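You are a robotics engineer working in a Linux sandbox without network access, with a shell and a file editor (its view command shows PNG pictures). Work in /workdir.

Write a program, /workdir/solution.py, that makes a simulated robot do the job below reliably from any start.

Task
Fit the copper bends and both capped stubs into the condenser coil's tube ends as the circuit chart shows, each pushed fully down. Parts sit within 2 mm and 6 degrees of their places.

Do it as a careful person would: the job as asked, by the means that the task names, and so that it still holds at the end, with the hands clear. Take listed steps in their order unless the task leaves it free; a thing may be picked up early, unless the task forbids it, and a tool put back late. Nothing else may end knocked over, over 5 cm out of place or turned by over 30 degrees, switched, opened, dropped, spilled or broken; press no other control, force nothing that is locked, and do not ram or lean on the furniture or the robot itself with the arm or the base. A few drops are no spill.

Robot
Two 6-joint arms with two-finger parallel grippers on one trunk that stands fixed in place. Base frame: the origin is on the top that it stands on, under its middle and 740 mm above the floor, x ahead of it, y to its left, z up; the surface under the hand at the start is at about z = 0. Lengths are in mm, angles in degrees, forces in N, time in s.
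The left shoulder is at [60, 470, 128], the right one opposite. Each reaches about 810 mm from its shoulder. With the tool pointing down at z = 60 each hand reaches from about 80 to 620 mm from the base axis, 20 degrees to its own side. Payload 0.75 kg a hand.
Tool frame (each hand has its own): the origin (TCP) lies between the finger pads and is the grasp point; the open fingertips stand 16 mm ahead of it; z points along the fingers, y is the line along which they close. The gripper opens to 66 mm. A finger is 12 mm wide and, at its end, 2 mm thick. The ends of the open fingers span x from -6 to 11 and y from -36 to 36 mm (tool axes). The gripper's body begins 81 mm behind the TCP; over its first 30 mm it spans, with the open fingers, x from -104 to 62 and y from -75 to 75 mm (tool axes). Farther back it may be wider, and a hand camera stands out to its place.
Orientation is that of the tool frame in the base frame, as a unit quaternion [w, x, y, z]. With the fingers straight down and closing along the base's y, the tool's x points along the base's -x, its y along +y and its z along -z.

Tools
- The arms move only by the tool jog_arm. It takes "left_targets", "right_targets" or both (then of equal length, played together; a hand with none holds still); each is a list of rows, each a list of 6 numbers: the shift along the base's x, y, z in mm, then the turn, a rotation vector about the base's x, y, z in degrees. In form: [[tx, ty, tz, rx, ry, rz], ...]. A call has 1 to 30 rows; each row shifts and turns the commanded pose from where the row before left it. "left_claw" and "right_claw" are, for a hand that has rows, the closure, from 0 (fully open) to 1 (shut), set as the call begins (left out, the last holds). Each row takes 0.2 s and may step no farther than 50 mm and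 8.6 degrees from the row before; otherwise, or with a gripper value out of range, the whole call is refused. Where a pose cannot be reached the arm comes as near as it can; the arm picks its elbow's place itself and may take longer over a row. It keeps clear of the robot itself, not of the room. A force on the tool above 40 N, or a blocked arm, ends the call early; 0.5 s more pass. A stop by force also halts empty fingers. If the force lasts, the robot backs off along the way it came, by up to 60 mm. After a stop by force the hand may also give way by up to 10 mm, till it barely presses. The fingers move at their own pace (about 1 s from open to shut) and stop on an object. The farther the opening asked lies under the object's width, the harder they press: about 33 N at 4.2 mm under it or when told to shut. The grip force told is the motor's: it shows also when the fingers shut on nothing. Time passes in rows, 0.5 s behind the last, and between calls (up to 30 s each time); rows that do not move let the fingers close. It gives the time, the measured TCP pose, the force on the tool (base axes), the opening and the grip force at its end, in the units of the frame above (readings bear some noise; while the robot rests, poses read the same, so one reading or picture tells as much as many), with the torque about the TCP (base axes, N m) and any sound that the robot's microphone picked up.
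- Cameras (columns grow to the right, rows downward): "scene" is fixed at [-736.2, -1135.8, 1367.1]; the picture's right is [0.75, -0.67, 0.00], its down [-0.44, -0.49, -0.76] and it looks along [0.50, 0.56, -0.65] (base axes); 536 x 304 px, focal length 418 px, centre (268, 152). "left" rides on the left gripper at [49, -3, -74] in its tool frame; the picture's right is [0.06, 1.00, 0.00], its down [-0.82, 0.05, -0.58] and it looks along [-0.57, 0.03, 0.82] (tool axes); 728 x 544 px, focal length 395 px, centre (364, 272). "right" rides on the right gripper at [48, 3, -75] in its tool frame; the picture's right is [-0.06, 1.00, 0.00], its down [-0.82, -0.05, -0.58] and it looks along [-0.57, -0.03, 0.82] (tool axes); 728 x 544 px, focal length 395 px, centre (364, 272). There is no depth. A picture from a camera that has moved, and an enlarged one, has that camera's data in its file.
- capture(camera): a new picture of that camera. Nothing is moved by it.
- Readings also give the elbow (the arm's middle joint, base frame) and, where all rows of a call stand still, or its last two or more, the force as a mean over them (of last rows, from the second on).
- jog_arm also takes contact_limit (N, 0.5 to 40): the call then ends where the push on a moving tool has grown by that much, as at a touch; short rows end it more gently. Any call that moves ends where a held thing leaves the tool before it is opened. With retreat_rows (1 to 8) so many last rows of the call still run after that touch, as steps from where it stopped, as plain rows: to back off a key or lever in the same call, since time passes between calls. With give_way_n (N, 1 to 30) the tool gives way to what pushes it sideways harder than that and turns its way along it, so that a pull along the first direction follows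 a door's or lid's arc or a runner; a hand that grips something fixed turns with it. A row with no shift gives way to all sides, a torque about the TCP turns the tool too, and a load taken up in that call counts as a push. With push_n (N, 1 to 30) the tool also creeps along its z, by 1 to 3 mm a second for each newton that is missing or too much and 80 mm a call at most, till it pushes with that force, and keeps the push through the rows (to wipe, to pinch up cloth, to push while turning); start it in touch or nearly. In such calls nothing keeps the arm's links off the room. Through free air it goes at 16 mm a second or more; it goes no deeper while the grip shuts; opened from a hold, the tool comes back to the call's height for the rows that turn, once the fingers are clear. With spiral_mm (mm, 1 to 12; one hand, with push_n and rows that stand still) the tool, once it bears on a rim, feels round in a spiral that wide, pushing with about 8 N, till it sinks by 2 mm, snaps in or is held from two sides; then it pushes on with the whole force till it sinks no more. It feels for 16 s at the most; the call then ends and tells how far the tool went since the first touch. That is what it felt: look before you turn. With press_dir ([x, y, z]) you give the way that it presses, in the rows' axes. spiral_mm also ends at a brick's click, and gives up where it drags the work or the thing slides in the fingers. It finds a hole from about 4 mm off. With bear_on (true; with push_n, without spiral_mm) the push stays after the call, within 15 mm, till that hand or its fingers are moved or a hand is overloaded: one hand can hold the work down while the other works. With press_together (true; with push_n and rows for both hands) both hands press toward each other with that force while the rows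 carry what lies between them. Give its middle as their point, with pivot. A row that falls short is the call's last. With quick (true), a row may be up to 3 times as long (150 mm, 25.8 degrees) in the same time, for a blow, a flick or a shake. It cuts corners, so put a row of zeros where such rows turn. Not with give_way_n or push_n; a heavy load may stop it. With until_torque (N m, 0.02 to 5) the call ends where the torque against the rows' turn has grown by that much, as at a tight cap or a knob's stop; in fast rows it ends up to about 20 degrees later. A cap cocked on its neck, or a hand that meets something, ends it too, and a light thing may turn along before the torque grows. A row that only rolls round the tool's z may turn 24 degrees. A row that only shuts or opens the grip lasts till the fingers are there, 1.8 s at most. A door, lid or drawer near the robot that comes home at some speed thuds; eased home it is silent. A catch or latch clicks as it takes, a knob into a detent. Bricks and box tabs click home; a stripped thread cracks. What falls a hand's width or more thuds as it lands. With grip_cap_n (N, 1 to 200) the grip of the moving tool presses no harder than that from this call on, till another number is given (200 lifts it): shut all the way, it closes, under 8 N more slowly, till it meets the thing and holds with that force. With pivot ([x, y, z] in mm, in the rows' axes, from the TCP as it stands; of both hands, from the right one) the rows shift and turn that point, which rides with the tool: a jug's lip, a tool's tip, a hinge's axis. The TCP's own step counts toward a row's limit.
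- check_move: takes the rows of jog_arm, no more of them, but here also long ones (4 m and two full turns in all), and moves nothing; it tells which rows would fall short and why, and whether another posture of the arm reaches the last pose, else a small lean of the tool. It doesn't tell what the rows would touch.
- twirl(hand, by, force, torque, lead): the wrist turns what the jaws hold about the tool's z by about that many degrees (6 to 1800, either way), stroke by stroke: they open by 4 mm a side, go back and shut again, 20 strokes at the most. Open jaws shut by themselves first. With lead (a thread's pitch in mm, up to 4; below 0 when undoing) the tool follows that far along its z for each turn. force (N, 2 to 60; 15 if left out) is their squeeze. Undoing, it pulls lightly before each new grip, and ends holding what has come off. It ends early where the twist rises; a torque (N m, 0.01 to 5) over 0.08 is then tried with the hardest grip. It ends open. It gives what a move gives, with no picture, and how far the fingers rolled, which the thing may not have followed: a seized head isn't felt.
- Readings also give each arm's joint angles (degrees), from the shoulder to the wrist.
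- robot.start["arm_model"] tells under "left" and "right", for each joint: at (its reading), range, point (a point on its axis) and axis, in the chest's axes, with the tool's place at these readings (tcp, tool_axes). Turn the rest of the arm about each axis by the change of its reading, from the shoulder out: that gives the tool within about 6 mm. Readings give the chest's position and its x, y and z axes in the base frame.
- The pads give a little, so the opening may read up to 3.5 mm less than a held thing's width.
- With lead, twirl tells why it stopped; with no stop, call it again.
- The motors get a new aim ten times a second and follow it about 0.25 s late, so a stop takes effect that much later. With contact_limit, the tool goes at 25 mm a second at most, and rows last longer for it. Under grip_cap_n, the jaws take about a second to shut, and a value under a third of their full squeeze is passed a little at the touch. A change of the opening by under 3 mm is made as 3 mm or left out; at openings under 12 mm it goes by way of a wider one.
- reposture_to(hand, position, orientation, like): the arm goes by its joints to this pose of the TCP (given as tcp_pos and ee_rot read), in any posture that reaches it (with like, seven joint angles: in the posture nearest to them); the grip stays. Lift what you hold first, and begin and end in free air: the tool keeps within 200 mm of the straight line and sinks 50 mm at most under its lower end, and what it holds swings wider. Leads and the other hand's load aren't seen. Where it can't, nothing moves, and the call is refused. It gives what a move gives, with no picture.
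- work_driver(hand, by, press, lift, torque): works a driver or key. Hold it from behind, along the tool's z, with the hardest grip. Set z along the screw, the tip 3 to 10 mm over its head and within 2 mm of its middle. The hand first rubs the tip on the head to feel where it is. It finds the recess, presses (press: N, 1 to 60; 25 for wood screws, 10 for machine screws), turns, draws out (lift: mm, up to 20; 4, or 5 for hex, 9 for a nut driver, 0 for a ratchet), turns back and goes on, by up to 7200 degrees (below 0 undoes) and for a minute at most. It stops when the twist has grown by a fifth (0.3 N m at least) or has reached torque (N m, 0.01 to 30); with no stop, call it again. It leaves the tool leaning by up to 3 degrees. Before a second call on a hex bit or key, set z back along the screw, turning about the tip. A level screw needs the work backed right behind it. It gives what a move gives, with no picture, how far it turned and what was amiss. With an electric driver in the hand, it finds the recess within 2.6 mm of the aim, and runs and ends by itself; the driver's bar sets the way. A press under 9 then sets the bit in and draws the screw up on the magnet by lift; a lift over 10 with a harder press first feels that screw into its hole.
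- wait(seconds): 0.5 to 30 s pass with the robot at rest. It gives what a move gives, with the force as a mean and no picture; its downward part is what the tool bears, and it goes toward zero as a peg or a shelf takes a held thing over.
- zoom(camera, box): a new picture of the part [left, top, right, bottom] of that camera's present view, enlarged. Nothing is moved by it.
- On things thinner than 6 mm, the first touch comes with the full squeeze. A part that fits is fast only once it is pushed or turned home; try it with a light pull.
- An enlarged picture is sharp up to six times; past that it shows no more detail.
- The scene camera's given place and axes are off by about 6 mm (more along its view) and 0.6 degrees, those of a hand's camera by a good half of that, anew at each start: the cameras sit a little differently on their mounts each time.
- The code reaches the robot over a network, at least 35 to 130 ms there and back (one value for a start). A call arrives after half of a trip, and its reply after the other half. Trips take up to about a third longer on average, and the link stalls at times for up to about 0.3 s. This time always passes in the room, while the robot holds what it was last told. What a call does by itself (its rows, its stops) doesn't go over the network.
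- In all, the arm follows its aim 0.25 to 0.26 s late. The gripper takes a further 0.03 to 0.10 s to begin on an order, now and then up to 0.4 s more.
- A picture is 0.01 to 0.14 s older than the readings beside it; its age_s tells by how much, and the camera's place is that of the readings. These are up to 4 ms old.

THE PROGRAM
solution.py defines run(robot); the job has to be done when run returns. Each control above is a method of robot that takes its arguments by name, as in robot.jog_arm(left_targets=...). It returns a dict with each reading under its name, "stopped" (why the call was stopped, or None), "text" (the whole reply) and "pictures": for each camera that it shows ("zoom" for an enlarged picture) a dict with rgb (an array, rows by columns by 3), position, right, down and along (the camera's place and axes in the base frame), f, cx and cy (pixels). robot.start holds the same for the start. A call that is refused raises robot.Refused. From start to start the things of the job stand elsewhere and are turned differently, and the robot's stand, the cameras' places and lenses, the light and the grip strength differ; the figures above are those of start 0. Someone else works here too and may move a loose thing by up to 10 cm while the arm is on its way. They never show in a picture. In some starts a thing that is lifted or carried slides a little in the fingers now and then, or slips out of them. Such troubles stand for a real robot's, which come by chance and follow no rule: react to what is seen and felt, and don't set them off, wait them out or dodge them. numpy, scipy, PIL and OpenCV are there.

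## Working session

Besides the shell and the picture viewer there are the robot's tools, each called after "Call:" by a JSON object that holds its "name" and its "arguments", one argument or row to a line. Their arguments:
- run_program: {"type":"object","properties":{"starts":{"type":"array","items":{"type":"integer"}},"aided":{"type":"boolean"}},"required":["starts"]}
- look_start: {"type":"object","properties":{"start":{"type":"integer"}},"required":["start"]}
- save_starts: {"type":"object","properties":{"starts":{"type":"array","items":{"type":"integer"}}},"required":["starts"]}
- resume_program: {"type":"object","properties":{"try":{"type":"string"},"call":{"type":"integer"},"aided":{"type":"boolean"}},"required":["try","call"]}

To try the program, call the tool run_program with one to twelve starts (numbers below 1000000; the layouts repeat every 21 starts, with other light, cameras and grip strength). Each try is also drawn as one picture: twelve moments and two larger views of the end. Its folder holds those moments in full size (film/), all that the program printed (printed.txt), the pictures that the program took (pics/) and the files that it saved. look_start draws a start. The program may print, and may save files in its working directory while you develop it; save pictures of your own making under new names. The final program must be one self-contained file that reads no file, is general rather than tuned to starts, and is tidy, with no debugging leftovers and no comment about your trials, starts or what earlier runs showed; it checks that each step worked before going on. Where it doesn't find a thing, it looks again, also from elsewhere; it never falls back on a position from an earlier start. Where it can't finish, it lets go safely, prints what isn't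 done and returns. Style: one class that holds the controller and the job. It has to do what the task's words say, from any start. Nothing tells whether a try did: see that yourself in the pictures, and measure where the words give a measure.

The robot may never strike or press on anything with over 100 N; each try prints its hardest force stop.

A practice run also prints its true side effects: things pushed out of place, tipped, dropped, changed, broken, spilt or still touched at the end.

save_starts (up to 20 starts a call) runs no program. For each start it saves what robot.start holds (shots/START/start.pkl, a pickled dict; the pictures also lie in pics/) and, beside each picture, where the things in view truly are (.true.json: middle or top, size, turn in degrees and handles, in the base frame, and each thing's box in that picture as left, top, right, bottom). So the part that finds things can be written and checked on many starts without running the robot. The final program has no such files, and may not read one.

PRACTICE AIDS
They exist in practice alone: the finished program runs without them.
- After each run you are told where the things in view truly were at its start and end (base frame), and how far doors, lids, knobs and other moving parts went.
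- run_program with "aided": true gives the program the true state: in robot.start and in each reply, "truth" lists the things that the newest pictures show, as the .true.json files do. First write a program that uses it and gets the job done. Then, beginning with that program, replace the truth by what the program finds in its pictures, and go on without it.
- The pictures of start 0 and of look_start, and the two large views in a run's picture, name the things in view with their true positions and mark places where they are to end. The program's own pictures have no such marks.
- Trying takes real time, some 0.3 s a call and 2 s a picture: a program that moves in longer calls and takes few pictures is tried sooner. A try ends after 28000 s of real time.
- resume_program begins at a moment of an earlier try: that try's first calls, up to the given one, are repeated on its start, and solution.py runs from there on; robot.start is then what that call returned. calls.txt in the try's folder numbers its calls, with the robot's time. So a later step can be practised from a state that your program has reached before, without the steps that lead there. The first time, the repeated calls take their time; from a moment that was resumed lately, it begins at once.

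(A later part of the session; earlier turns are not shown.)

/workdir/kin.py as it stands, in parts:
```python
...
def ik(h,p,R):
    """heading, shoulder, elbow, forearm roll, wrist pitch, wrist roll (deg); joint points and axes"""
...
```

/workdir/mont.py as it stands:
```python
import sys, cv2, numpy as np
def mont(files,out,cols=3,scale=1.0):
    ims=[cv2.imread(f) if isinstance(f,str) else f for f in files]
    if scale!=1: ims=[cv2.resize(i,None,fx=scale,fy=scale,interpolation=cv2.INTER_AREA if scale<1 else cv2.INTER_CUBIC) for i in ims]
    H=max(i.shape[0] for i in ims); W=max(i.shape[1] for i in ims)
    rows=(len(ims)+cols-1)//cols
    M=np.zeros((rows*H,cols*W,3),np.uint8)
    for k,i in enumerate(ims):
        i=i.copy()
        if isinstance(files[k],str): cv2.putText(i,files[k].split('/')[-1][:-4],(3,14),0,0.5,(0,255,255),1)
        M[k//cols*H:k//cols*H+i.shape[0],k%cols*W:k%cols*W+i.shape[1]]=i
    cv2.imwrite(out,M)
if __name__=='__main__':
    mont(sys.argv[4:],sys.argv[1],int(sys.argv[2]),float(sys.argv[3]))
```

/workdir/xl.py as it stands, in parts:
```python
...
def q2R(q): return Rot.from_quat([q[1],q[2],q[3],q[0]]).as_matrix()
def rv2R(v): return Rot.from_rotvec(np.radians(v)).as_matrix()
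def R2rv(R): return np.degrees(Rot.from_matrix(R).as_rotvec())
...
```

Call:
{"name": "run_program", "arguments": {
  "starts": [0,4,7],
  "aided": true
}}

```text
start 0: the program ran to its end; ended at 132 s after 127 calls; force stops 0; side effects: none; picture: runs/007_start0/film.png
truly, at the start (base frame, mm): short copper bend middle [211.0, 45.0, 22.0], turned -99.0 degrees; short copper bend middle [180.0, 257.0, 27.0], turned 151.0 degrees; short copper bend middle [56.0, -235.0, 22.0], turned -97.0 degrees; short copper bend middle [161.0, -90.0, 32.0], turned 101.0 degrees; short copper bend middle [227.0, -34.0, 22.0], turned 82.0 degrees; short copper bend middle [102.0, -136.0, 32.0], turned 103.0 degrees; tall copper crossover middle [164.0, -258.0, 43.0], turned -90.0 degrees; red inlet stub middle [116.0, -260.0, 42.0], turned -90.0 degrees; circuit chart middle [470.0, -480.0, 133.0], turned -108.0 degrees
truly, at the end (base frame, mm): short copper bend middle [211.0, 45.0, 22.0], turned -99.0 degrees; short copper bend middle [74.0, 57.0, 6.0], turned 90.0 degrees; short copper bend middle [180.0, 257.0, 27.0], turned 151.0 degrees; short copper bend middle [56.0, -235.0, 22.0], turned -97.0 degrees; short copper bend middle [161.0, -90.0, 32.0], turned 101.0 degrees; short copper bend middle [227.0, -34.0, 22.0], turned 82.0 degrees; short copper bend middle [102.0, -136.0, 32.0], turned 103.0 degrees; tall copper crossover middle [164.0, -258.0, 43.0], turned -90.0 degrees; red inlet stub middle [116.0, -260.0, 42.0], turned -90.0 degrees; leaflet middle [459.0, 465.0, 133.0], turned -70.0 degrees; circuit chart middle [470.0, -480.0, 133.0], turned -108.0 degrees
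 [-1.5 -0.8  4.5] [ 1.8 -0.3  0. ] F [-4.3, 0.7, -8.1]
65 right go [ 270. -130.  290.] err [-3.1 -0.7 -1.1] [-0.3 -0.2  0. ] F [-5.5, -9.2, -7.2]
67 right go [ 266.9 -130.7  288.9] err [1.5 1.2 0.1] [-0.8  1.5 -0.5] F [-7.0, -9.2, -6.8]
68 right go [304.    7.3 162.3] err [-0.9 -1.8 -2.4] [-0.5  1.5  0.2] F [-7.6, -14.1, -3.6]
72 right go [232.3 -57.7 188.3] err [ 0.8  0.6 -6.5] [-1.3  0.1  0.6] F [2.6, 11.9, 2.5]
74 right go [ 282.2 -227.   238.6] err [1.  0.7 4.6] [-0.9 -0.9 -0.4] F [3.0, 5.3, -0.5]
76 right go [ 257.8 -175.1  234.2] err [-2.4 -4.9  3.9] [ 0.  -0.3 -0.4] F [-4.1, -4.3, -1.5]
78 right go [ 241.1 -305.3  203.9] err [1.5 5.2 0. ] [ 0.  -0.4  0.1] F [6.4, 4.3, 1.7]
82 right go [ 254.7 -316.5  147.8] err [-3.5  1.   1.2] [ 0.1 -0.1  0.5] F [5.0, 4.5, 2.3]
84 right go [ 241.1 -278.6  144.6] err [ 1.8 -1.3 -0.9] [ 0.6  0.3 -0.4] F [4.0, 4.9, 2.0]
86 right go [ 189.2 -164.9  210.7] err [ 0.2 -1.   0.1] [-1.3 -0.9  0.3] F [-3.0, -7.3, -3.9]
88 right go [ 284.7 -204.9  234.6] err [ 0.3  2.7 -2.7] [-0.8  0.3  0. ] F [4.8, 5.8, 2.2]
92 right go [ 203.7 -199.7  187.4] err [3.1 1.5 3.9] [ 0.7 -0.3  0.1] F [5.0, 7.7, 1.3]
94 right go [227.7  10.8 193.5] err [-1.1 -2.1 -0.9] [ 0.5 -0.1  0. ] F [-4.6, -13.5, -4.3]
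96 right go [ 160.6 -182.2  217.2] err [1.7 3.2 0.8] [-0.3  0.3  0.3] F [1.7, 8.4, 0.8]
98 right go [191.4 -47.8 188.3] err [-2.2 -4.9 -0.1] [-0.3 -0.6 -0. ] F [-3.3, -8.6, -2.4]
102 right go [301.3 -95.  199.9] err [ 0.2  2.3 -2.1] [ 0.3 -0.2  0. ] F [-5.9, -7.5, -3.9]
104 right go [214.8   6.1 217.6] err [-1.9  1.1  1.1] [-0.1  0.1  0.6] F [-5.1, -15.2, -6.9]
106 right go [ 233.8 -203.6  253.2] err [3.4 1.9 0.9] [-0.5 -0.2 -0.4] F [4.5, 6.6, 3.1]
108 right go [291.4 -61.3 231.3] err [-0.3 -4.7  0.1] [ 0.4 -0.5 -0.2] F [-6.4, -12.4, -5.9]
112 right go [195.9 -27.5 219.7] err [  1.7   2.9 -10.3] [-1.4  0.4  0.4] F [4.6, 14.9, 4.0]
114 right go [257.  -17.  174.9] err [-1.6 -3.5  8.7] [ 1.1 -0.6  0.1] F [-3.4, -11.2, -2.2]
116 right go [227.8   8.9 179.6] err [ 2.3  1.7 -9.1] [-1.8 -0.4 -0.3] F [5.1, 15.6, 2.3]
118 right go [241.5 -49.5 214.8] err [0.5 1.5 2.2] [ 0.7 -0.5 -0.1] F [6.4, 11.5, 1.4]
122 right go [270.7 -57.9 161.6] err [-0.2  0.5 -1.9] [ 0.  -0.1 -0.1] F [-9.5, -13.5, -3.2]
124 right go [267.5 -88.4 209.2] err [ 1.4  1.  -7.1] [-1.   0.5  0.2] F [9.3, 10.6, 2.2]
126 right go [ 250. -250.  280.] err [0.1 3.4 9.2] [ 1.   2.2 -0.5] F [6.0, 3.0, 1.6]
127 right go [ 280. -400.  330.] err [-1.1 -2.2  2.2] [0.5 0.6 0.9] F [5.8, 1.7, 6.6]

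start 4: the program ran to its end; ended at 130 s after 127 calls; force stops 2, the hardest at 54 N; side effects: none; picture: runs/007_start4/film.png
truly, at the start (base frame, mm): short copper bend middle [173.0, 338.0, 32.0], turned 56.0 degrees; short copper bend middle [226.0, -89.0, 22.0], turned -112.0 degrees; short copper bend middle [9.0, -111.0, 22.0], turned -130.0 degrees; short copper bend middle [50.0, 177.0, 22.0], turned 48.0 degrees; short copper bend middle [138.0, -85.0, 32.0], turned 107.0 degrees; short copper bend middle [166.0, 195.0, 32.0], turned -31.0 degrees; short copper bend middle [146.0, 261.0, 32.0], turned -92.0 degrees; short copper bend middle [197.0, 84.0, 6.0], turned 58.0 degrees; tall copper crossover middle [164.0, -208.0, 43.0], turned -90.0 degrees; blue outlet stub middle [116.0, 310.0, 42.0], turned -90.0 degrees; red inlet stub middle [116.0, -210.0, 42.0], turned -90.0 degrees; circuit chart middle [479.0, -445.0, 133.0], turned -107.0 degrees; leaflet middle [478.0, 505.0, 133.0], turned -74.0 degrees
truly, at the end (base frame, mm): short copper bend middle [173.0, 338.0, 32.0], turned 56.0 degrees; short copper bend middle [226.0, -89.0, 22.0], turned -112.0 degrees; short copper bend middle [9.0, -111.0, 22.0], turned -130.0 degrees; short copper bend middle [50.0, 177.0, 22.0], turned 48.0 degrees; short copper bend middle [138.0, -85.0, 32.0], turned 107.0 degrees; short copper bend middle [166.0, 195.0, 32.0], turned -31.0 degrees; short copper bend middle [146.0, 261.0, 32.0], turned -92.0 degrees; short copper bend middle [197.0, 84.0, 6.0], turned 58.0 degrees; tall copper crossover middle [164.0, -208.0, 43.0], turned -90.0 degrees; blue outlet stub middle [116.0, 310.0, 42.0], turned -90.0 degrees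; red inlet stub middle [116.0, -210.0, 42.0], turned -90.0 degrees; circuit chart middle [479.0, -445.0, 133.0], turned -107.0 degrees; leaflet middle [478.0, 505.0, 133.0], turned -74.0 degrees
 203.7] err [ 1.5  0.  -1.6] [-0.3 -0.6  0.1] F [2.5, 6.6, 4.5]
74 right go [ 193.6 -249.   214.4] err [-2.1 -0.3  6. ] [-0.  -0.4 -0.2] F [1.8, 5.6, 5.0]
76 right go [242.9  -6.8 245.6] err [ 1.  -2.3 -4.6] [ 0.   0.3 -0.5] F [-4.4, -13.0, -7.0]
78 right go [ 280.1 -169.8  206.6] err [ 0.2  2.5 -1.4] [-1.  -0.   0.2] F [4.1, 6.8, 2.5]
82 right go [266.2 -30.4 180.4] err [-2.4 -3.   0.6] [ 0.3 -1.2  0.1] F [-4.4, -9.3, -3.4]
84 right go [267.2 -74.2 211.7] err [-1.1  3.3 -2.2] [-0.3  0.5  0.3] F [-2.4, -6.1, -4.3]
86 right go [291.9 -43.1 156.2] err [-0.5 -1.9  2.2] [ 0.  -0.5  0. ] F [-3.2, -6.4, 0.2]
STOP stopped in row 3 (right hand): the force on the tool passed its limit at 40 N (the readings are from after the stop); the commanded pose is now the measured one
88 right go [ 237.8 -171.2  165.4] err [ 53.3 113.   -5.8] [-15.9 -13.3  25.8] F [-5.0, -7.0, -2.7]
STOP stopped in row 4 (right hand): the force on the tool passed its limit at 54 N (the readings are from after the stop); the commanded pose is now the measured one
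92 right go [263.8   8.7 150.3] err [ 30.6 -49.7   2.8] [-0.2  0.3 15.9] F [5.5, 10.5, 5.3]
94 right go [215.3 -98.  241.8] err [2.5 0.9 0.2] [ 0.2 -0.9 -0.3] F [6.0, 10.1, 4.3]
96 right go [ 194.8 -156.5  175.5] err [-2.6 -2.3  2.6] [ 0.2  0.2 -0.2] F [3.7, 10.8, 2.1]
98 right go [289.1 -89.1 164.3] err [-1.2 -1.3  2.8] [ 0.1 -0.6 -0.1] F [-5.7, -10.0, -2.3]
102 right go [211.6 -17.3 200.1] err [-1.8 -0.6  4.9] [ 0.3 -0.1  0.1] F [-3.7, -11.8, -4.0]
104 right go [171.5 -83.6 169.9] err [ 0.4  0.7 -3.9] [-0.9  0.1 -0.1] F [3.4, 11.4, 1.9]
106 right go [ 242.9 -146.5  247.7] err [-0.8  0.6 -3.7] [-0.1 -0.3  0. ] F [-0.1, 2.1, -6.0]
108 right go [316.7 -80.6 241.5] err [ 0.7 -2.6  7.4] [ 0.3 -1.2  0.2] F [-6.9, -11.1, -6.9]
112 right go [ 194.1 -133.4  226. ] err [-2.3 -0.6  7.3] [ 0.6 -0.1  0.4] F [3.9, 9.2, 5.0]
114 right go [210.6 -65.7 198.6] err [-1.5 -2.2  2.1] [ 0.1 -0.7 -0.1] F [-1.8, -6.5, -1.7]
116 right go [275.4  50.7 180. ] err [ 0.5  2.6 -2.5] [-0.4 -0.1  0.5] F [-5.7, -13.5, -4.3]
118 right go [186.8  41.4 175.3] err [ 1.9 -1.8  0.9] [ 0.6 -0.5 -0.4] F [-2.7, -14.0, -4.2]
122 right go [259.1 -63.2 151.4] err [ 3.4  0.6 -7.6] [-1.2  0.  -0.4] F [6.5, 11.6, 1.2]
124 right go [255.2 -79.3 222.3] err [-1.4  1.7 -1.4] [-0.6 -0.2  0.2] F [1.7, 4.3, -2.7]
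126 right go [ 250. -250.  280.] err [ 3.4  2.5 10.4] [ 1.7  1.2 -0.4] F [6.3, 6.3, 4.3]
127 right go [ 280. -400.  330.] err [-2.3  0.6 -2.3] [0.2 0.9 0.3] F [0.7, 0.4, -5.6]

start 7: the program ran to its end; ended at 138 s after 127 calls; force stops 1, the hardest at 44 N; side effects: none; picture: runs/007_start7/film.png
truly, at the start (base frame, mm): short copper bend middle [81.0, 275.0, 22.0], turned -163.0 degrees; short copper bend middle [215.0, -31.0, 22.0], turned -161.0 degrees; short copper bend middle [29.0, -96.0, 22.0], turned -96.0 degrees; short copper bend middle [21.0, 168.0, 22.0], turned 46.0 degrees; short copper bend middle [146.0, 118.0, 32.0], turned 72.0 degrees; short copper bend middle [211.0, -82.0, 6.0], turned 132.0 degrees; short copper bend middle [210.0, 64.0, 22.0], turned -153.0 degrees; short copper bend middle [90.0, -4.0, 22.0], turned -78.0 degrees; tall copper crossover middle [164.0, -308.0, 43.0], turned -90.0 degrees; blue outlet stub middle [116.0, 210.0, 42.0], turned -90.0 degrees; red inlet stub middle [116.0, -310.0, 42.0], turned -90.0 degrees; circuit chart middle [469.0, -506.0, 133.0], turned -108.0 degrees
truly, at the end (base frame, mm): short copper bend middle [81.0, 275.0, 22.0], turned -163.0 degrees; short copper bend middle [215.0, -31.0, 22.0], turned -161.0 degrees; short copper bend middle [29.0, -96.0, 22.0], turned -96.0 degrees; short copper bend middle [21.0, 168.0, 22.0], turned 46.0 degrees; short copper bend middle [146.0, 118.0, 32.0], turned 72.0 degrees; short copper bend middle [211.0, -82.0, 6.0], turned 132.0 degrees; short copper bend middle [210.0, 64.0, 22.0], turned -153.0 degrees; short copper bend middle [90.0, -4.0, 22.0], turned -78.0 degrees; tall copper crossover middle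 [164.0, -308.0, 43.0], turned -90.0 degrees; blue outlet stub middle [116.0, 210.0, 42.0], turned -90.0 degrees; red inlet stub middle [116.0, -310.0, 42.0], turned -90.0 degrees; leaflet middle [485.0, 443.0, 133.0], turned -74.0 degrees; circuit chart middle [469.0, -506.0, 133.0], turned -108.0 degrees
1 0.7 0.3] F [1.4, -1.5, -3.6]
65 right go [ 270. -180.  290.] err [-2.  -1.3 -4.1] [-0.3 -0.4  0.1] F [-5.6, -7.7, -6.9]
67 right go [ 268.  -181.3  285.9] err [-0.5  1.3  1.3] [-0.3  1.3 -0.3] F [-6.5, -7.3, -7.2]
68 right go [282.9 -10.6 150.8] err [ -1.7 -11.2   9. ] [-0.8  2.1 -2.6] F [-13.8, -24.1, 24.5]
72 right go [328.9 -30.2 169.4] err [-0.2 -0.5  3. ] [-1.  -0.9  0.2] F [-8.6, -14.6, -5.8]
74 right go [298.7  22.  173.2] err [ 0.6  0.8 -3. ] [-0.4 -0.3  0.2] F [-8.8, -17.2, -6.6]
76 right go [ 204.6 -224.2  221.4] err [1.2 5.4 3.9] [0.3 0.1 0.1] F [3.6, 7.7, 3.3]
78 right go [ 314.8 -187.9  226.8] err [-1.2 -5.2  0.4] [-0.5 -0.4 -0.2] F [-7.5, -7.0, -5.2]
82 right go [ 241.5 -322.2  235. ] err [0.2 3.8 1.8] [ 0.3 -0.6  0.4] F [6.0, 5.6, 2.0]
84 right go [ 285.  -107.3  158.1] err [-3.8 -6.9 -1. ] [-0.4  0.2  0.1] F [-4.4, -7.6, -0.7]
86 right go [ 204.5 -172.4  209.8] err [ 3.7  6.5 -0.5] [ 0.  -0.1  0.1] F [4.1, 8.2, 2.5]
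88 right go [ 263.  -163.7  248.3] err [-3.  -2.1  2. ] [ 0.2 -0.4 -0.2] F [-4.7, -6.9, -4.7]
92 right go [246.1 -19.  200.4] err [ 0.1 -3.7  1.7] [ 0.  -0.7  0.1] F [-7.3, -16.3, -6.4]
94 right go [290.1 -55.6 216.4] err [ 2.   2.  -7.8] [-0.7  0.5  0.3] F [7.7, 10.6, 3.5]
96 right go [276.3  45.4 148.5] err [ 0.1 -4.4  4.7] [ 0.4 -1.  -0.3] F [-5.4, -15.0, -4.0]
98 right go [216.8 -47.4 189.5] err [-3.2  6.5 -5.6] [-0.5 -0.   0.3] F [5.7, 15.0, 2.5]
102 right go [ 221.4 -228.7  241.9] err [0.4 1.8 7.6] [ 0.5 -0.   0.2] F [3.1, 5.7, 4.8]
104 right go [ 227.4 -104.7  232.1] err [-0.5 -3.2 -0.7] [ 0.1  0.1 -0. ] F [-3.2, -12.5, -5.5]
106 right go [ 105.4 -163.5  174. ] err [ 3.3  1.  -2.3] [-0.5 -0.3 -0.1] F [-0.8, 8.4, 2.6]
108 right go [ 151.7 -177.   217.6] err [-1.5  1.9  2.2] [ 0.1 -0.1 -0.2] F [2.0, 5.9, 2.7]
112 right go [ 226.4 -130.7  191.1] err [-1.6 -3.4 -1. ] [0.3 0.6 0.2] F [-2.4, -8.5, -2.9]
114 right go [ 153.1 -143.9  158.2] err [ 2.   1.6 -3.4] [-1.  -0.5 -0.2] F [3.5, 9.4, 1.4]
116 right go [ 199.  -197.   255.7] err [-1.3  1.1 -1.6] [-0.5 -0.6  0.5] F [0.1, 1.3, -2.9]
118 right go [197.7  52.4 192.7] err [ 0.5 -4.8  2. ] [ 0.1 -0.1 -0.7] F [-3.8, -11.8, -3.6]
122 right go [299.8 -25.2 192.9] err [2.4 2.2 2.6] [ 0.  -0.2  0.5] F [-6.1, -13.9, -5.5]
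124 right go [232.7 -44.1 166. ] err [ 1.7  3.3 -7.8] [-1.2 -0.1 -0.3] F [5.4, 14.5, 1.9]
126 right go [ 250. -250.  280.] err [1.7 0.5 8.3] [ 0.5  2.4 -0.5] F [4.6, 5.9, 3.5]
127 right go [ 280. -400.  330.] err [ 1.  -2.9 -2.3] [ 0.   0.6 -0.3] F [0.4, 0.5, -4.9]
```

```bash
cd /workdir && cat > vis.py <<'EOF'
from xl import *
import glob, json, os
from scipy.ndimage import map_coordinates
def load(run):
    """list of (call index, name, kw, reply-with-state, picture)"""
    L=pickle.load(open(run+'/log.pkl','rb'))
    files=sorted(f for f in glob.glob(run+'/pics/*.png') if not os.path.basename(f).startswith('000'))
    out=[]; st={}; k=0; hist=[]
    for n,kw,r in L:
        st={**st,**{a:b for a,b in r.items() if a!='pictures'}}
        if n=='jog_arm': hist=hist+[kw]
        if n in('capture','zoom'):
            p=dict(list(r['pictures'].values())[0]); p['rgb']=cv2.imread(files[k])[...,::-1].copy(); p['file']=files[k]; k+=1
            out.append((kw['camera'],st,p,hist))
    return out
class Cam:
    def __init__(s,R,c,f,cx,cy): s.R,s.c,s.f,s.cx,s.cy=R,c,f,cx,cy
    @staticmethod
    def of(p):
        R=np.array([p['right'],p['down'],p['along']]).T; u,_,v=np.linalg.svd(R)
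        return Cam(u@v,np.array(p['position'],float),p['f'],p['cx'],p['cy'])
    def proj(s,X):
        d=(X-s.c)@s.R
        return d[...,:2]/np.maximum(d[...,2:],1)*s.f+[s.cx,s.cy]
    def ray(s,u):
        u=np.asarray(u,float); d=np.concatenate([(u-[s.cx,s.cy])/s.f,np.ones(u.shape[:-1]+(1,))],-1)@s.R.T
        return d/np.linalg.norm(d,axis=-1,keepdims=True)
    def onz(s,u,z):
        d=s.ray(u); return s.c+d*((z-s.c[2])/d[...,2:])
    def moved(s,t):
        return Cam(rv2R(t[3:])@s.R,s.c+t[:3],s.f,s.cx,s.cy)
def chroma(rgb):
    f=cv2.GaussianBlur(rgb.astype(np.float32),(0,0),0.8)
    a=(f[...,0]-f[...,2])/(f.sum(2)+40)
    m=(f.sum(2)>250)&(abs(a)<0.07)
    return a-(np.median(a[m]) if m.sum()>500 else 0)
def blobs(rgb):
    a=chroma(rgb); m=(a>0.085).astype(np.uint8)
    m=cv2.morphologyEx(m,cv2.MORPH_CLOSE,np.ones((3,3),np.uint8))
    cs,_=cv2.findContours(m,cv2.RETR_EXTERNAL,cv2.CHAIN_APPROX_NONE); out=[]
    for c in cs:
        h=cv2.convexHull(c); M=cv2.moments(h)
        if M['m00']>150: out.append([M['m10']/M['m00'],M['m01']/M['m00'],M['m00']])
    return np.array(out).reshape(-1,3)
def grid(pitch=38.,row=32.91):
    return np.array([[(r-.5)*row,pitch*(4.75-i-.5*r),0] for r in (0,1) for i in range(10)])
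EOF
python3 -c "
from vis import *
for run in ('runs/007_start0','runs/007_start4','runs/007_start7'):
  V=load(run)
  for k in (0,30):
    h,st,p,_=V[k]; c=Cam.of(p); b=blobs(p['rgb'])
    P=c.onz(b[:,:2],110); print(run,h,c.c); print(np.round(P[np.argsort(P[:,1]),:2]).astype(int).tolist())
from mont import mont
mont([load(r)[k][2]['file'] for k in (0,30) for r in ('runs/007_start0','runs/007_start4','runs/007_start7') ],'tmp/a.png',3,.72)
"
```

```text
runs/007_start0 left [233.5 128.1 364.9]
[[299, -90], [267, -77], [300, -61], [265, -45], [296, -23], [264, -7], [226, 18], [262, 32], [296, 56], [261, 72], [211, 75], [295, 94], [260, 112], [293, 134], [258, 154], [292, 175], [256, 195], [189, 228]]
runs/007_start0 right [ 231.9 -127.3  370.6]
[[504, -461], [189, -221], [311, -180], [275, -158], [312, -138], [276, -115], [194, -96], [313, -95], [278, -72], [314, -53], [241, -53], [279, -32], [231, 6], [279, 9], [280, 50], [314, 71], [281, 85], [316, 100]]
runs/007_start4 left [230.7 177.7 367.8]
[[288, -36], [252, -19], [219, -16], [288, 2], [252, 23], [287, 44], [253, 65], [282, 86], [253, 107], [201, 107], [289, 128], [254, 149], [290, 169], [254, 191], [289, 211], [254, 232], [186, 303], [580, 398], [534, 539]]
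runs/007_start4 right [237.4 -76.8 368.3]
[[475, -414], [461, -365], [286, -135], [250, -115], [287, -93], [211, -82], [250, -73], [287, -51], [250, -29], [286, -8], [250, 14], [286, 35], [249, 58], [286, 79], [248, 103], [285, 123]]
runs/007_start7 left [232.3  81.2 369.3]
[[258, -128], [294, -122], [261, -99], [297, -83], [264, -61], [299, -44], [216, -25], [267, -22], [301, 2], [222, 7], [270, 17], [307, 35], [273, 58], [310, 76], [223, 76], [276, 99], [313, 117], [279, 140]]
runs/007_start7 right [ 232.7 -178.1  367.6]
[[512, -528], [569, -508], [510, -475], [190, -292], [313, -246], [277, -226], [313, -205], [277, -184], [312, -164], [277, -144], [311, -124], [224, -124], [276, -104], [227, -84], [275, -66], [309, -47], [275, -28], [224, -17], [308, -9], [274, 9], [308, 28], [273, 35]]
```

View /workdir/tmp/a.png

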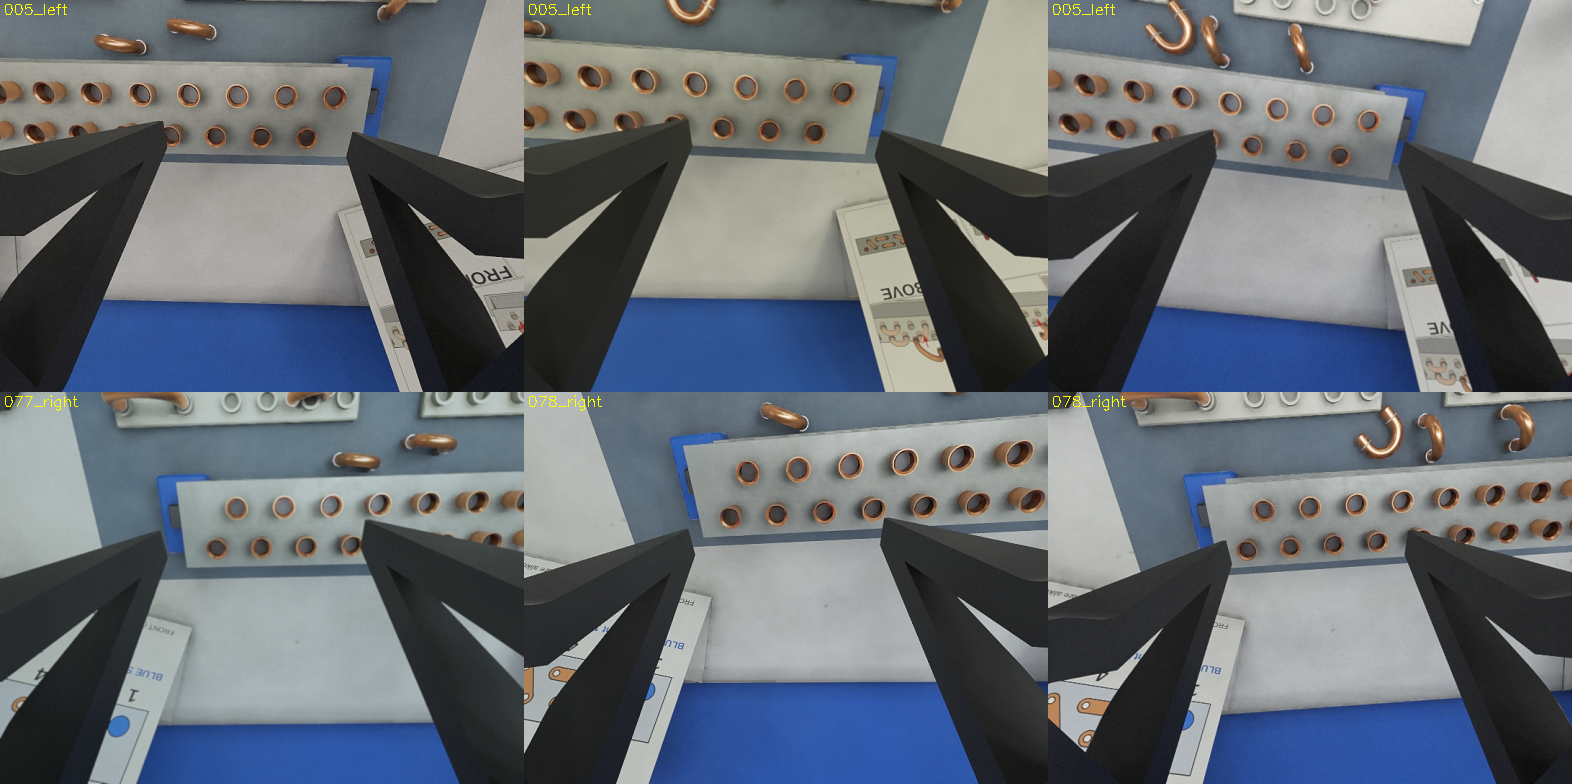

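```bash
cd /workdir && python3 -c "
from vis import *
from mont import mont
rng=np.random.default_rng(1); out=[]
for run in ('runs/007_start0','runs/007_start4','runs/007_start7'):
  V=load(run); n=0
  for k in rng.permutation(len(V)):
    h,st,p,_=V[k]; b=blobs(p['rgb']); b=b[(b[:,0]>50)&(b[:,0]<678)&(b[:,1]>50)&(b[:,1]<490)&(b[:,2]>1500)]
    if len(b)==0: continue
    u=b[rng.integers(len(b))].astype(int); c=p['rgb'][u[1]-50:u[1]+50,u[0]-50:u[0]+50]
    out.append(cv2.resize(c[...,::-1],None,fx=2.6,fy=2.6,interpolation=cv2.INTER_CUBIC)); n+=1
    if n==6: break
mont(out,'tmp/a.png',6)
"
```

```text
(no output)
```

View /workdir/tmp/a.png

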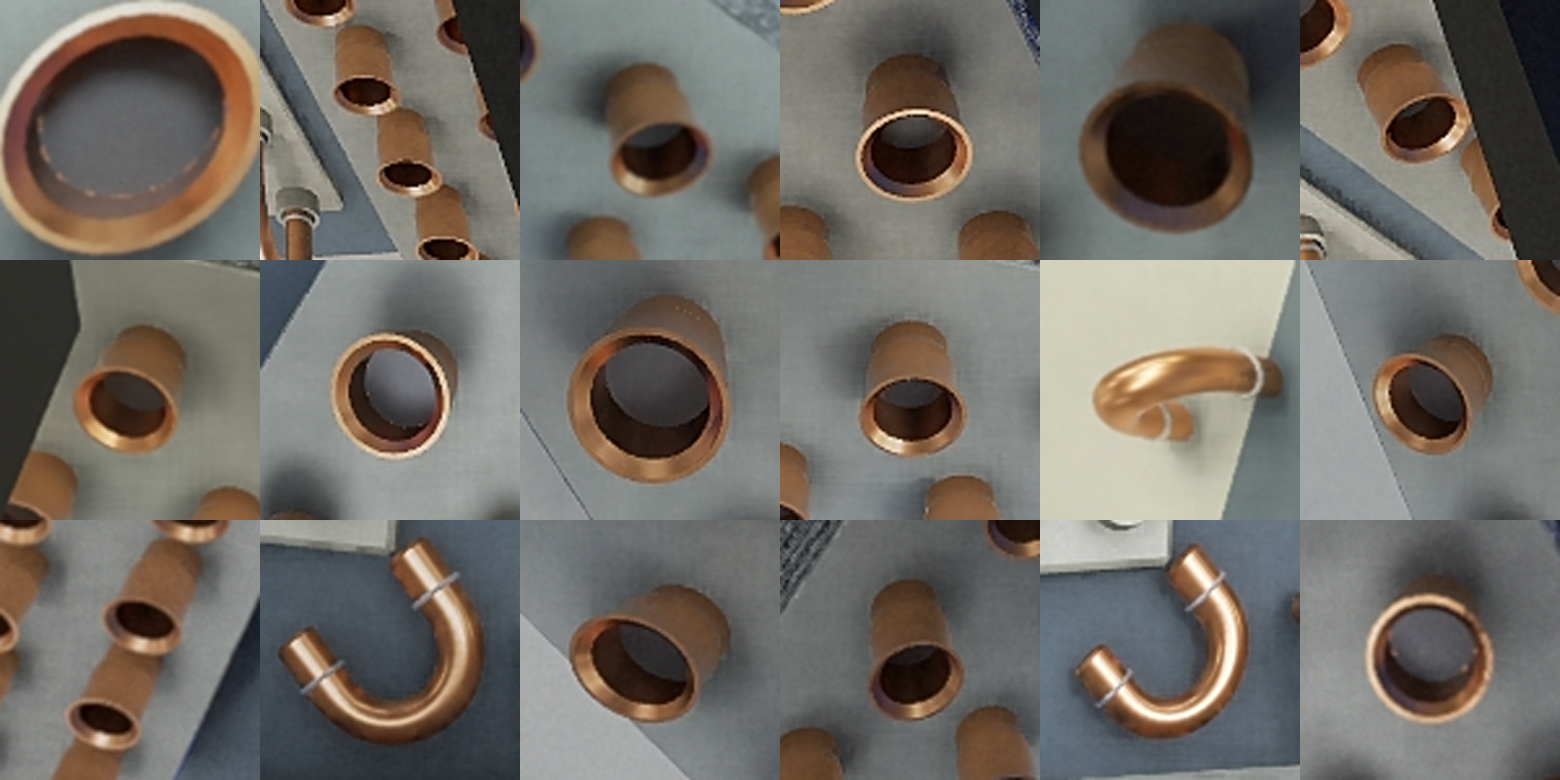

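```bash
cd /workdir && cat >> vis.py <<'EOF'
def unit(v): return v/(np.linalg.norm(v,axis=-1,keepdims=True)+1e-12)
class Pic:
    def __init__(s,rgb):
        s.rgb=rgb; f=cv2.GaussianBlur(rgb.astype(np.float32),(0,0),0.6)
        s.a=chroma(rgb)
        s.F=np.dstack([f.mean(2),1.2*(f[...,0]-f[...,2]),1.2*(f[...,0]-f[...,1]),s.a])
    def edges(s,u,n,reach):
        """offset along n of the copper outline nearest to each u; nan where none"""
        t=np.arange(-reach-5,reach+5.01,.5,dtype=np.float32)
        P=(u[:,None,:]+t[None,:,None]*n[:,None,:]).astype(np.float32)
        S=cv2.remap(s.F,P[...,0],P[...,1],cv2.INTER_LINEAR,borderMode=cv2.BORDER_REPLICATE)
        a=S[...,3]; k=np.arange(10,len(t)-10)
        ain=np.maximum.reduce([a[:,k-j] for j in (2,4,6,8)]); aout=np.maximum.reduce([a[:,k+j] for j in (4,6,8)])
        g=np.linalg.norm(S[:,2:,:3]-S[:,:-2,:3],axis=2); g=np.pad(g,((0,0),(1,1)))
        lum=S[:,k+5,0]
        ok=(ain>.085)&(aout<.065)&(ain-aout>.05)&(g[:,k]>=g[:,k-1])&(g[:,k]>g[:,k+1])&(g[:,k]>3)
        sc=np.where(ok,np.minimum(g[:,k],25)*np.exp(-.5*(t[k]/reach)**2)*(1-np.clip(a[:,k+3]*5,0,.8)),0)
        j=k[sc.argmax(1)]; i=np.arange(len(u))
        g0,g1,g2=g[i,j-1],g[i,j],g[i,j+1]
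        off=t[j]+.25*(g0-g2)/np.minimum(g0-2*g1+g2,-1e-6)
        H,W=s.a.shape; e=u+off[:,None]*n
        good=(sc.max(1)>0)&(e[:,0]>3)&(e[:,0]<W-4)&(e[:,1]>3)&(e[:,1]<H-4)&(S[i,j+6,0]>s.dark)
        return np.where(good,off,np.nan)
    dark=48
GEO=dict(rim=9.3,body=7.9,foot=7.3,h=20.,row=32.91,pitch=38.)
def socket_outline(C,eye,g=GEO,na=28):
    """rim arcs, foot arcs and side lines of upright sockets with rim centres C"""
    a=np.arange(na)*2*np.pi/na; N=np.c_[np.cos(a),np.sin(a),0*a]
    out=[]
    sh=(eye-C)[:,:2]/(eye-C)[:,2:]            # shift toward the eye per mm of height
    def clear(P,z,r):                          # ray through P misses the disc at depth z
        d=P-eye; Q=eye+d*((C[:,None,2]-z-eye[2])/d[...,2])[...,None]
        return np.linalg.norm(Q[...,:2]-C[:,None,:2],axis=-1)>r+.25
    P=C[:,None]+g['rim']*N; m=np.ones(P.shape[:2],bool)
    for z in (3,6,10,14,g['h']): m&=clear(P,z,g['body'])
    idx=np.broadcast_to(np.arange(len(C))[:,None],m.shape)
    out.append((P[m],np.broadcast_to(N,P.shape)[m],idx[m],np.zeros(m.sum(),int)))
    P=C[:,None]+g['foot']*N-[0,0,g['h']]; m=clear(P,0,g['rim'])&clear(P,8,g['body'])&((unit(sh)@N[:,:2].T)>.5)
    out.append((P[m],np.broadcast_to(N,P.shape)[m],idx[m],np.ones(m.sum(),int)))
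    e=unit(sh); side=np.c_[-e[:,1],e[:,0],0*e[:,0]]
    for z in (5,7,9,11):
        Nn=np.stack([side,-side],1); P=C[:,None]+g['body']*Nn-[0,0,z]; m=clear(P,0,g['rim'])
        out.append((P[m],Nn[m],idx[:,:2][m],np.full(m.sum(),2)))
    return [np.concatenate(x) for x in zip(*out)]
def fit_cam(pic,cam,C,prior=None,reaches=(8,5,3,2.5),g=GEO,dbg=None):
    c0=cam; tot=np.zeros(6); Lam=np.diag(1/np.array([15,15,15,4,4,4.])**2) if prior is None else prior
    for reach in reaches:
        X,N,idx,kind=socket_outline(C,cam.c,g)
        u=cam.proj(X); dep=((X-cam.c)@cam.R)[:,2]
        H,W=pic.a.shape; m=(dep>20)&(dep<420)&(u[:,0]>0)&(u[:,0]<W)&(u[:,1]>0)&(u[:,1]<H)
        X,N,idx,kind,u=X[m],N[m],idx[m],kind[m],u[m]
        if len(X)<20: return None
        T=np.where((kind==2)[:,None],[0,0,1.],np.cross(N,[0,0,1.]))
        t2=unit(cam.proj(X+.1*T)-u); n=np.c_[-t2[:,1],t2[:,0]]; n*=np.sign(((cam.proj(X+.1*N)-u)*n).sum(1))[:,None]
        off=pic.edges(u,n,reach); ok=~np.isnan(off)
        if ok.sum()<20: return None
        X,n,e,idx,kind,N=X[ok],n[ok],(u+off[:,None]*n)[ok],idx[ok],kind[ok],N[ok]
        for it in range(4):
            r=((e-cam.proj(X))*n).sum(1)
            J=np.stack([((cam.moved(d).proj(X)-cam.proj(X))*n).sum(1)/.01 for d in np.eye(6)*.01],1)
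            sg=max(.5,reach*.5*.7**it); w=1/(1+(r/sg)**2)/sg**2*np.where(kind==1,.3,1)
            A=J.T@(J*w[:,None]); d=np.linalg.solve(A+Lam,J.T@(w*r)-Lam@tot); tot+=d; cam=c0.moved(tot)
    r=((e-cam.proj(X))*n).sum(1)
    return dict(cam=cam,r=r,A=A,idx=idx,kind=kind,e=e,X=X,n=n,N=N,frac=(abs(r)<1).sum()/len(u),inl=(abs(r)<1).sum())
def coarse(pic,cam,C,span=40):
    b=blobs(pic.rgb); best=[]
    M=C-[0,0,7]; H,W=pic.a.shape
    for dz in (0,-12,-24):
      for yaw in (-6,-3,0,3,6):
        c=cam.moved(np.array([0,0,dz,0,0,yaw])); rays=c.ray(b[:,:2]); B=c.onz(b[:,:2],M[0,2])[:,:2]
        keep=rays[:,2]<-.35; B=B[keep]
        D=(M[None,:,:2]-B[:,None]).reshape(-1,2); D=D[np.linalg.norm(D,axis=1)<span]
        if not len(D): continue
        d=np.linalg.norm(B[None,:,None]+D[:,None,None]-M[None,None,:,:2],axis=3).min(1)
        sc=np.exp(-.5*(d/5)**2).sum(1)-.3*(np.linalg.norm(D,axis=1)/span)**2; k=sc.argmax()
        best.append((sc[k],c.moved(np.r_[D[k],0,0,0,0])))
    if not best: return None
    cam=max(best,key=lambda t:t[0])[1]; c0=cam; tot=np.zeros(6); Lam=np.diag(1/np.array([15,15,15,4,4,4.])**2)
    for it in range(6):
        u=cam.proj(M); dep=((M-cam.c)@cam.R)[:,2]; d=np.linalg.norm(u[:,None]-b[None,:,:2],axis=2); j=d.argmin(1)
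        mm=dep/cam.f; m=(d.min(1)*mm<12)&(dep>20)
        r=((b[j,:2]-u)*mm[:,None])[m]; J=np.stack([((cam.moved(e).proj(M)-u)*mm[:,None])[m].ravel()/.01 for e in np.eye(6)*.01],1)
        w=np.repeat(1/(1+(np.linalg.norm(r,axis=1)/(4 if it<3 else 2))**2)/2,2)
        tot+=np.linalg.solve(J.T@(J*w[:,None])+Lam,J.T@(w*r.ravel())-Lam@tot); cam=c0.moved(tot)
    return cam
def draw(pic,res,sc=1):
    im=cv2.resize(pic.rgb[...,::-1].copy(),None,fx=sc,fy=sc,interpolation=cv2.INTER_CUBIC)
    for e,r in zip(res['e'],res['r']):
        cv2.circle(im,tuple(np.round((e+.5)*sc-.5).astype(int)),1,(0,255,0) if abs(r)<1 else (0,0,255),-1)
    return im
EOF
cat > cal1.py <<'EOF'
from vis import *
from mont import mont
MOUNT=np.array([49,0,-74.])
def feats(h,p,R):
    q,P,A=ik(h,p,R)
    return q,P,A
def jac(h,p,R,c):
    q,P,A=ik(h,p,R); k=np.pi/180
    J=np.vstack([np.cross(A,c-P).T*k,A.T])
    Jm=np.block([[R,np.zeros((3,3))],[np.zeros((3,3)),R]])
    return np.hstack([J,Jm,np.eye(6)[:,:3]])
import sys
ims=[]
for run,y0 in [(r,int(y)) for r,y in (a.split(':') for a in sys.argv[1:])]:
    V=load(run); C=grid()+[285,y0,118]; rec=[]
    for hand in('left','right'):
        x=np.zeros(15); Pm=np.diag(np.r_[[2.]*6,[2]*3,[.6]*3,[8,8,8]]**2); first=True
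        for h,st,p,hist in V:
            if h!=hand: continue
            tp,R=np.array(st[h+'_tcp_pos']),q2R(st[h+'_ee_rot']); c0=Cam.of(p); J=jac(h,tp,R,c0.c)
            pic=Pic(p['rgb']); cam=c0.moved(J@x)
            cc=coarse(pic,cam,C,45 if first else 22)
            res=fit_cam(pic,cc,C) if cc else None
            if res is None or res['inl']<60: print('fail',p['file']); continue
            c=res['cam']; z=np.r_[c.c-c0.c,R2rv(c.R@c0.R.T)]
            Rn=np.linalg.inv(res['A'])*9+J[:,:6]@J[:,:6].T*.5**2
            inn=z-J@x; K=Pm@J.T@np.linalg.inv(J@Pm@J.T+Rn); x=x+K@inn; Pm=Pm-K@J@Pm; first=False
            if len(sys.argv)<3: print(h,z,'inn',inn,res['inl'],round(res['frac'],2),np.round([np.median(res['r'][res['kind']==k]) if (res['kind']==k).any() else 9 for k in range(3)],2).tolist())
            rec.append(dict(h=h,st=st,c0=c0,res=res,hist=hist,file=p['file'],C=C))
            ims.append(draw(pic,res))
        print(run,hand,x)
    pickle.dump(rec,open(run+'/rec.pkl','wb'))
mont(ims[::10][:6],'tmp/a.png',3,.72)
EOF
time python3 cal1.py runs/007_start0:0 2>&1 | awk 'NR%2==1'
```

```text
left [  5.7  -1.6 -12.4  -1.5  -1.5  -2.7] inn [  5.7  -1.6 -12.4  -1.5  -1.5  -2.7] 198 0.46 [-0.47, -2.0, -1.02]
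left [-3.8 -0.5 -8.6 -2.1 -1.  -3.1] inn [-1.8  0.3  1.6 -0.4 -0.  -0.1] 163 0.41 [-0.52, -0.24, -0.95]
left [ -4.4 -11.6 -21.8   2.1  -3.9  -3.7] inn [ -6.4 -12.2  -8.6   4.1  -2.4  -0.4] 102 0.16 [-0.71, -0.18, -0.17]
left [  5.5  -0.1 -14.   -1.   -3.3  -2.5] inn [ 0.3  1.9  1.  -0.5 -0.3 -0.3] 221 0.36 [-0.44, -1.56, -0.73]
left [-1.  -6.2 -9.1 -1.4 -1.4 -2.8] inn [-5.1 -2.3  2.6  0.2  0.3  1. ] 240 0.39 [-0.32, -2.34, -0.43]
left [  9.5 -15.1  -7.4   2.2   0.2  -2.9] inn [  5.5 -10.8   6.3   3.5   2.2   0.4] 161 0.26 [-0.54, 0.1, -0.05]
left [  6.2  -5.4 -12.2  -1.6  -1.6  -3.1] inn [ 1.   1.6 -0.4 -0.8  0.1 -0. ] 320 0.48 [-0.51, -1.23, -0.8]
left [  5.4  -6.4 -12.2  -2.   -2.1  -2.7] inn [ 0.6  0.9 -0.7 -0.6  0.1  0.2] 293 0.48 [-0.4, -0.13, -0.73]
left [  2.3 -10.   -8.8  -1.3  -0.8  -3.3] inn [ 0.7 -0.4  2.4  0.   0.4 -0. ] 85 0.21 [-0.48, -1.24, -0.01]
fail runs/007_start0/pics/046_left.png
left [  6.9 -12.8  -5.2   2.   -1.4  -3.7] inn [ 0.6 -4.2  5.5  2.7  0.3 -0.3] 121 0.29 [-0.47, -0.94, -0.26]
left [  1.3 -10.5  -8.6  -0.4  -1.3  -3.8] inn [-0.2 -0.4  0.8 -0.1 -0.1 -0.5] 352 0.54 [-0.47, -2.05, -0.69]
left [  2.4  -3.2 -15.2  -3.9  -2.4  -2.7] inn [-0.9  4.9 -4.6 -2.6 -0.2  0.4] 145 0.21 [-0.63, -1.45, -0.4]
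left [ -3.3 -11.3  -8.4  -0.9  -2.5  -3.5] inn [-2.6 -2.5  3.3  0.7 -1.1 -0.1] 116 0.25 [-0.48, -1.64, -0.6]
left [ 3.2 -9.4 -8.8 -0.7 -2.3 -3.5] inn [ 1.7 -1.9  0.9  0.6 -0.1 -0.3] 223 0.31 [-0.35, -1.16, -0.55]
runs/007_start0 left [  0.2   0.6  -0.7   0.6  -1.8   3.3  -3.7   1.1  -3.6  -0.2  -0.1   0.2  -6.    0.4 -13.8]
right [  8.2 -12.  -22.5   0.3   3.9   0.6] inn [-13.8  -5.3   4.7   2.5  -1.3  -0.1] 100 0.21 [-0.45, -0.81, -1.03]
right [ 13.   -9.7 -28.1  -1.9   3.5  -1.2] inn [ 5.2 -0.2 -5.8 -0.1  0.6 -0.7] 101 0.32 [-0.74, -2.47, -0.7]
right [  9.1  -3.1 -20.   -0.1   4.5   0.5] inn [ 0.2 -6.7 -8.1  2.2  1.   0.5] 171 0.25 [-0.53, -1.28, -0.8]
fail runs/007_start0/pics/095_right.png
fail runs/007_start0/pics/100_right.png
right [ 12.   -2.3 -13.3   0.    4.    0.4] inn [-5.   1.  -3.3 -0.2 -1.1  0.1] 107 0.23 [-0.54, -2.23, -0.87]
right [ 12.5  -4.  -15.8  -0.4   4.5  -0.3] inn [ 0.8 -2.2 -5.5  1.1 -0.2 -0.1] 153 0.26 [-0.27, -0.28, -0.96]
right [ 12.4  -2.8 -14.9  -2.3   4.5  -1.1] inn [ 1.8  0.3 -1.2  0.   0.  -0.8] 134 0.37 [-0.59, -2.33, -0.95]
right [ 11.8 -17.7 -22.1  -3.3   1.4   6.6] inn [ -0.2 -13.4  -5.8  -1.4  -2.9   6.7] 66 0.1 [-0.1, 0.67, -0.35]
right [ 17.7  -8.6 -16.7  -1.2   4.3   1. ] inn [ 2.6 -2.8  2.2  0.7  0.  -0.3] 158 0.27 [-0.54, -0.52, -1.23]
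right [ 14.8  -9.9 -16.7  -0.3   4.2   1.1] inn [-0.2 -0.9  1.5  0.1 -0.4 -0. ] 144 0.4 [-0.64, -2.57, -0.64]
right [ 16.7 -12.4 -15.9  -0.7   4.7   1.1] inn [ 3.2 -2.9  2.5  0.7  0.3  0.3] 135 0.26 [-0.53, -1.14, -1.21]
right [ 15.8 -12.2 -19.6  -0.7   4.1   0.6] inn [ 2.7  0.4  1.5  0.3  0.  -0. ] 162 0.32 [-0.45, -1.25, -1.04]
right [ 16.3 -12.7 -17.1  -0.2   5.2   1.2] inn [ 3.7 -1.4  1.7  0.1  0.9  0.2] 144 0.42 [-0.52, -2.4, -1.05]
right [  9.9 -12.7 -13.7   2.8   3.6   1.2] inn [-0.8  0.1  2.   1.   0.   1.2] 100 0.37 [-0.47, -2.45, -1.25]
real	0m8.274s
user	0m8.087s
sys	0m0.297s
```

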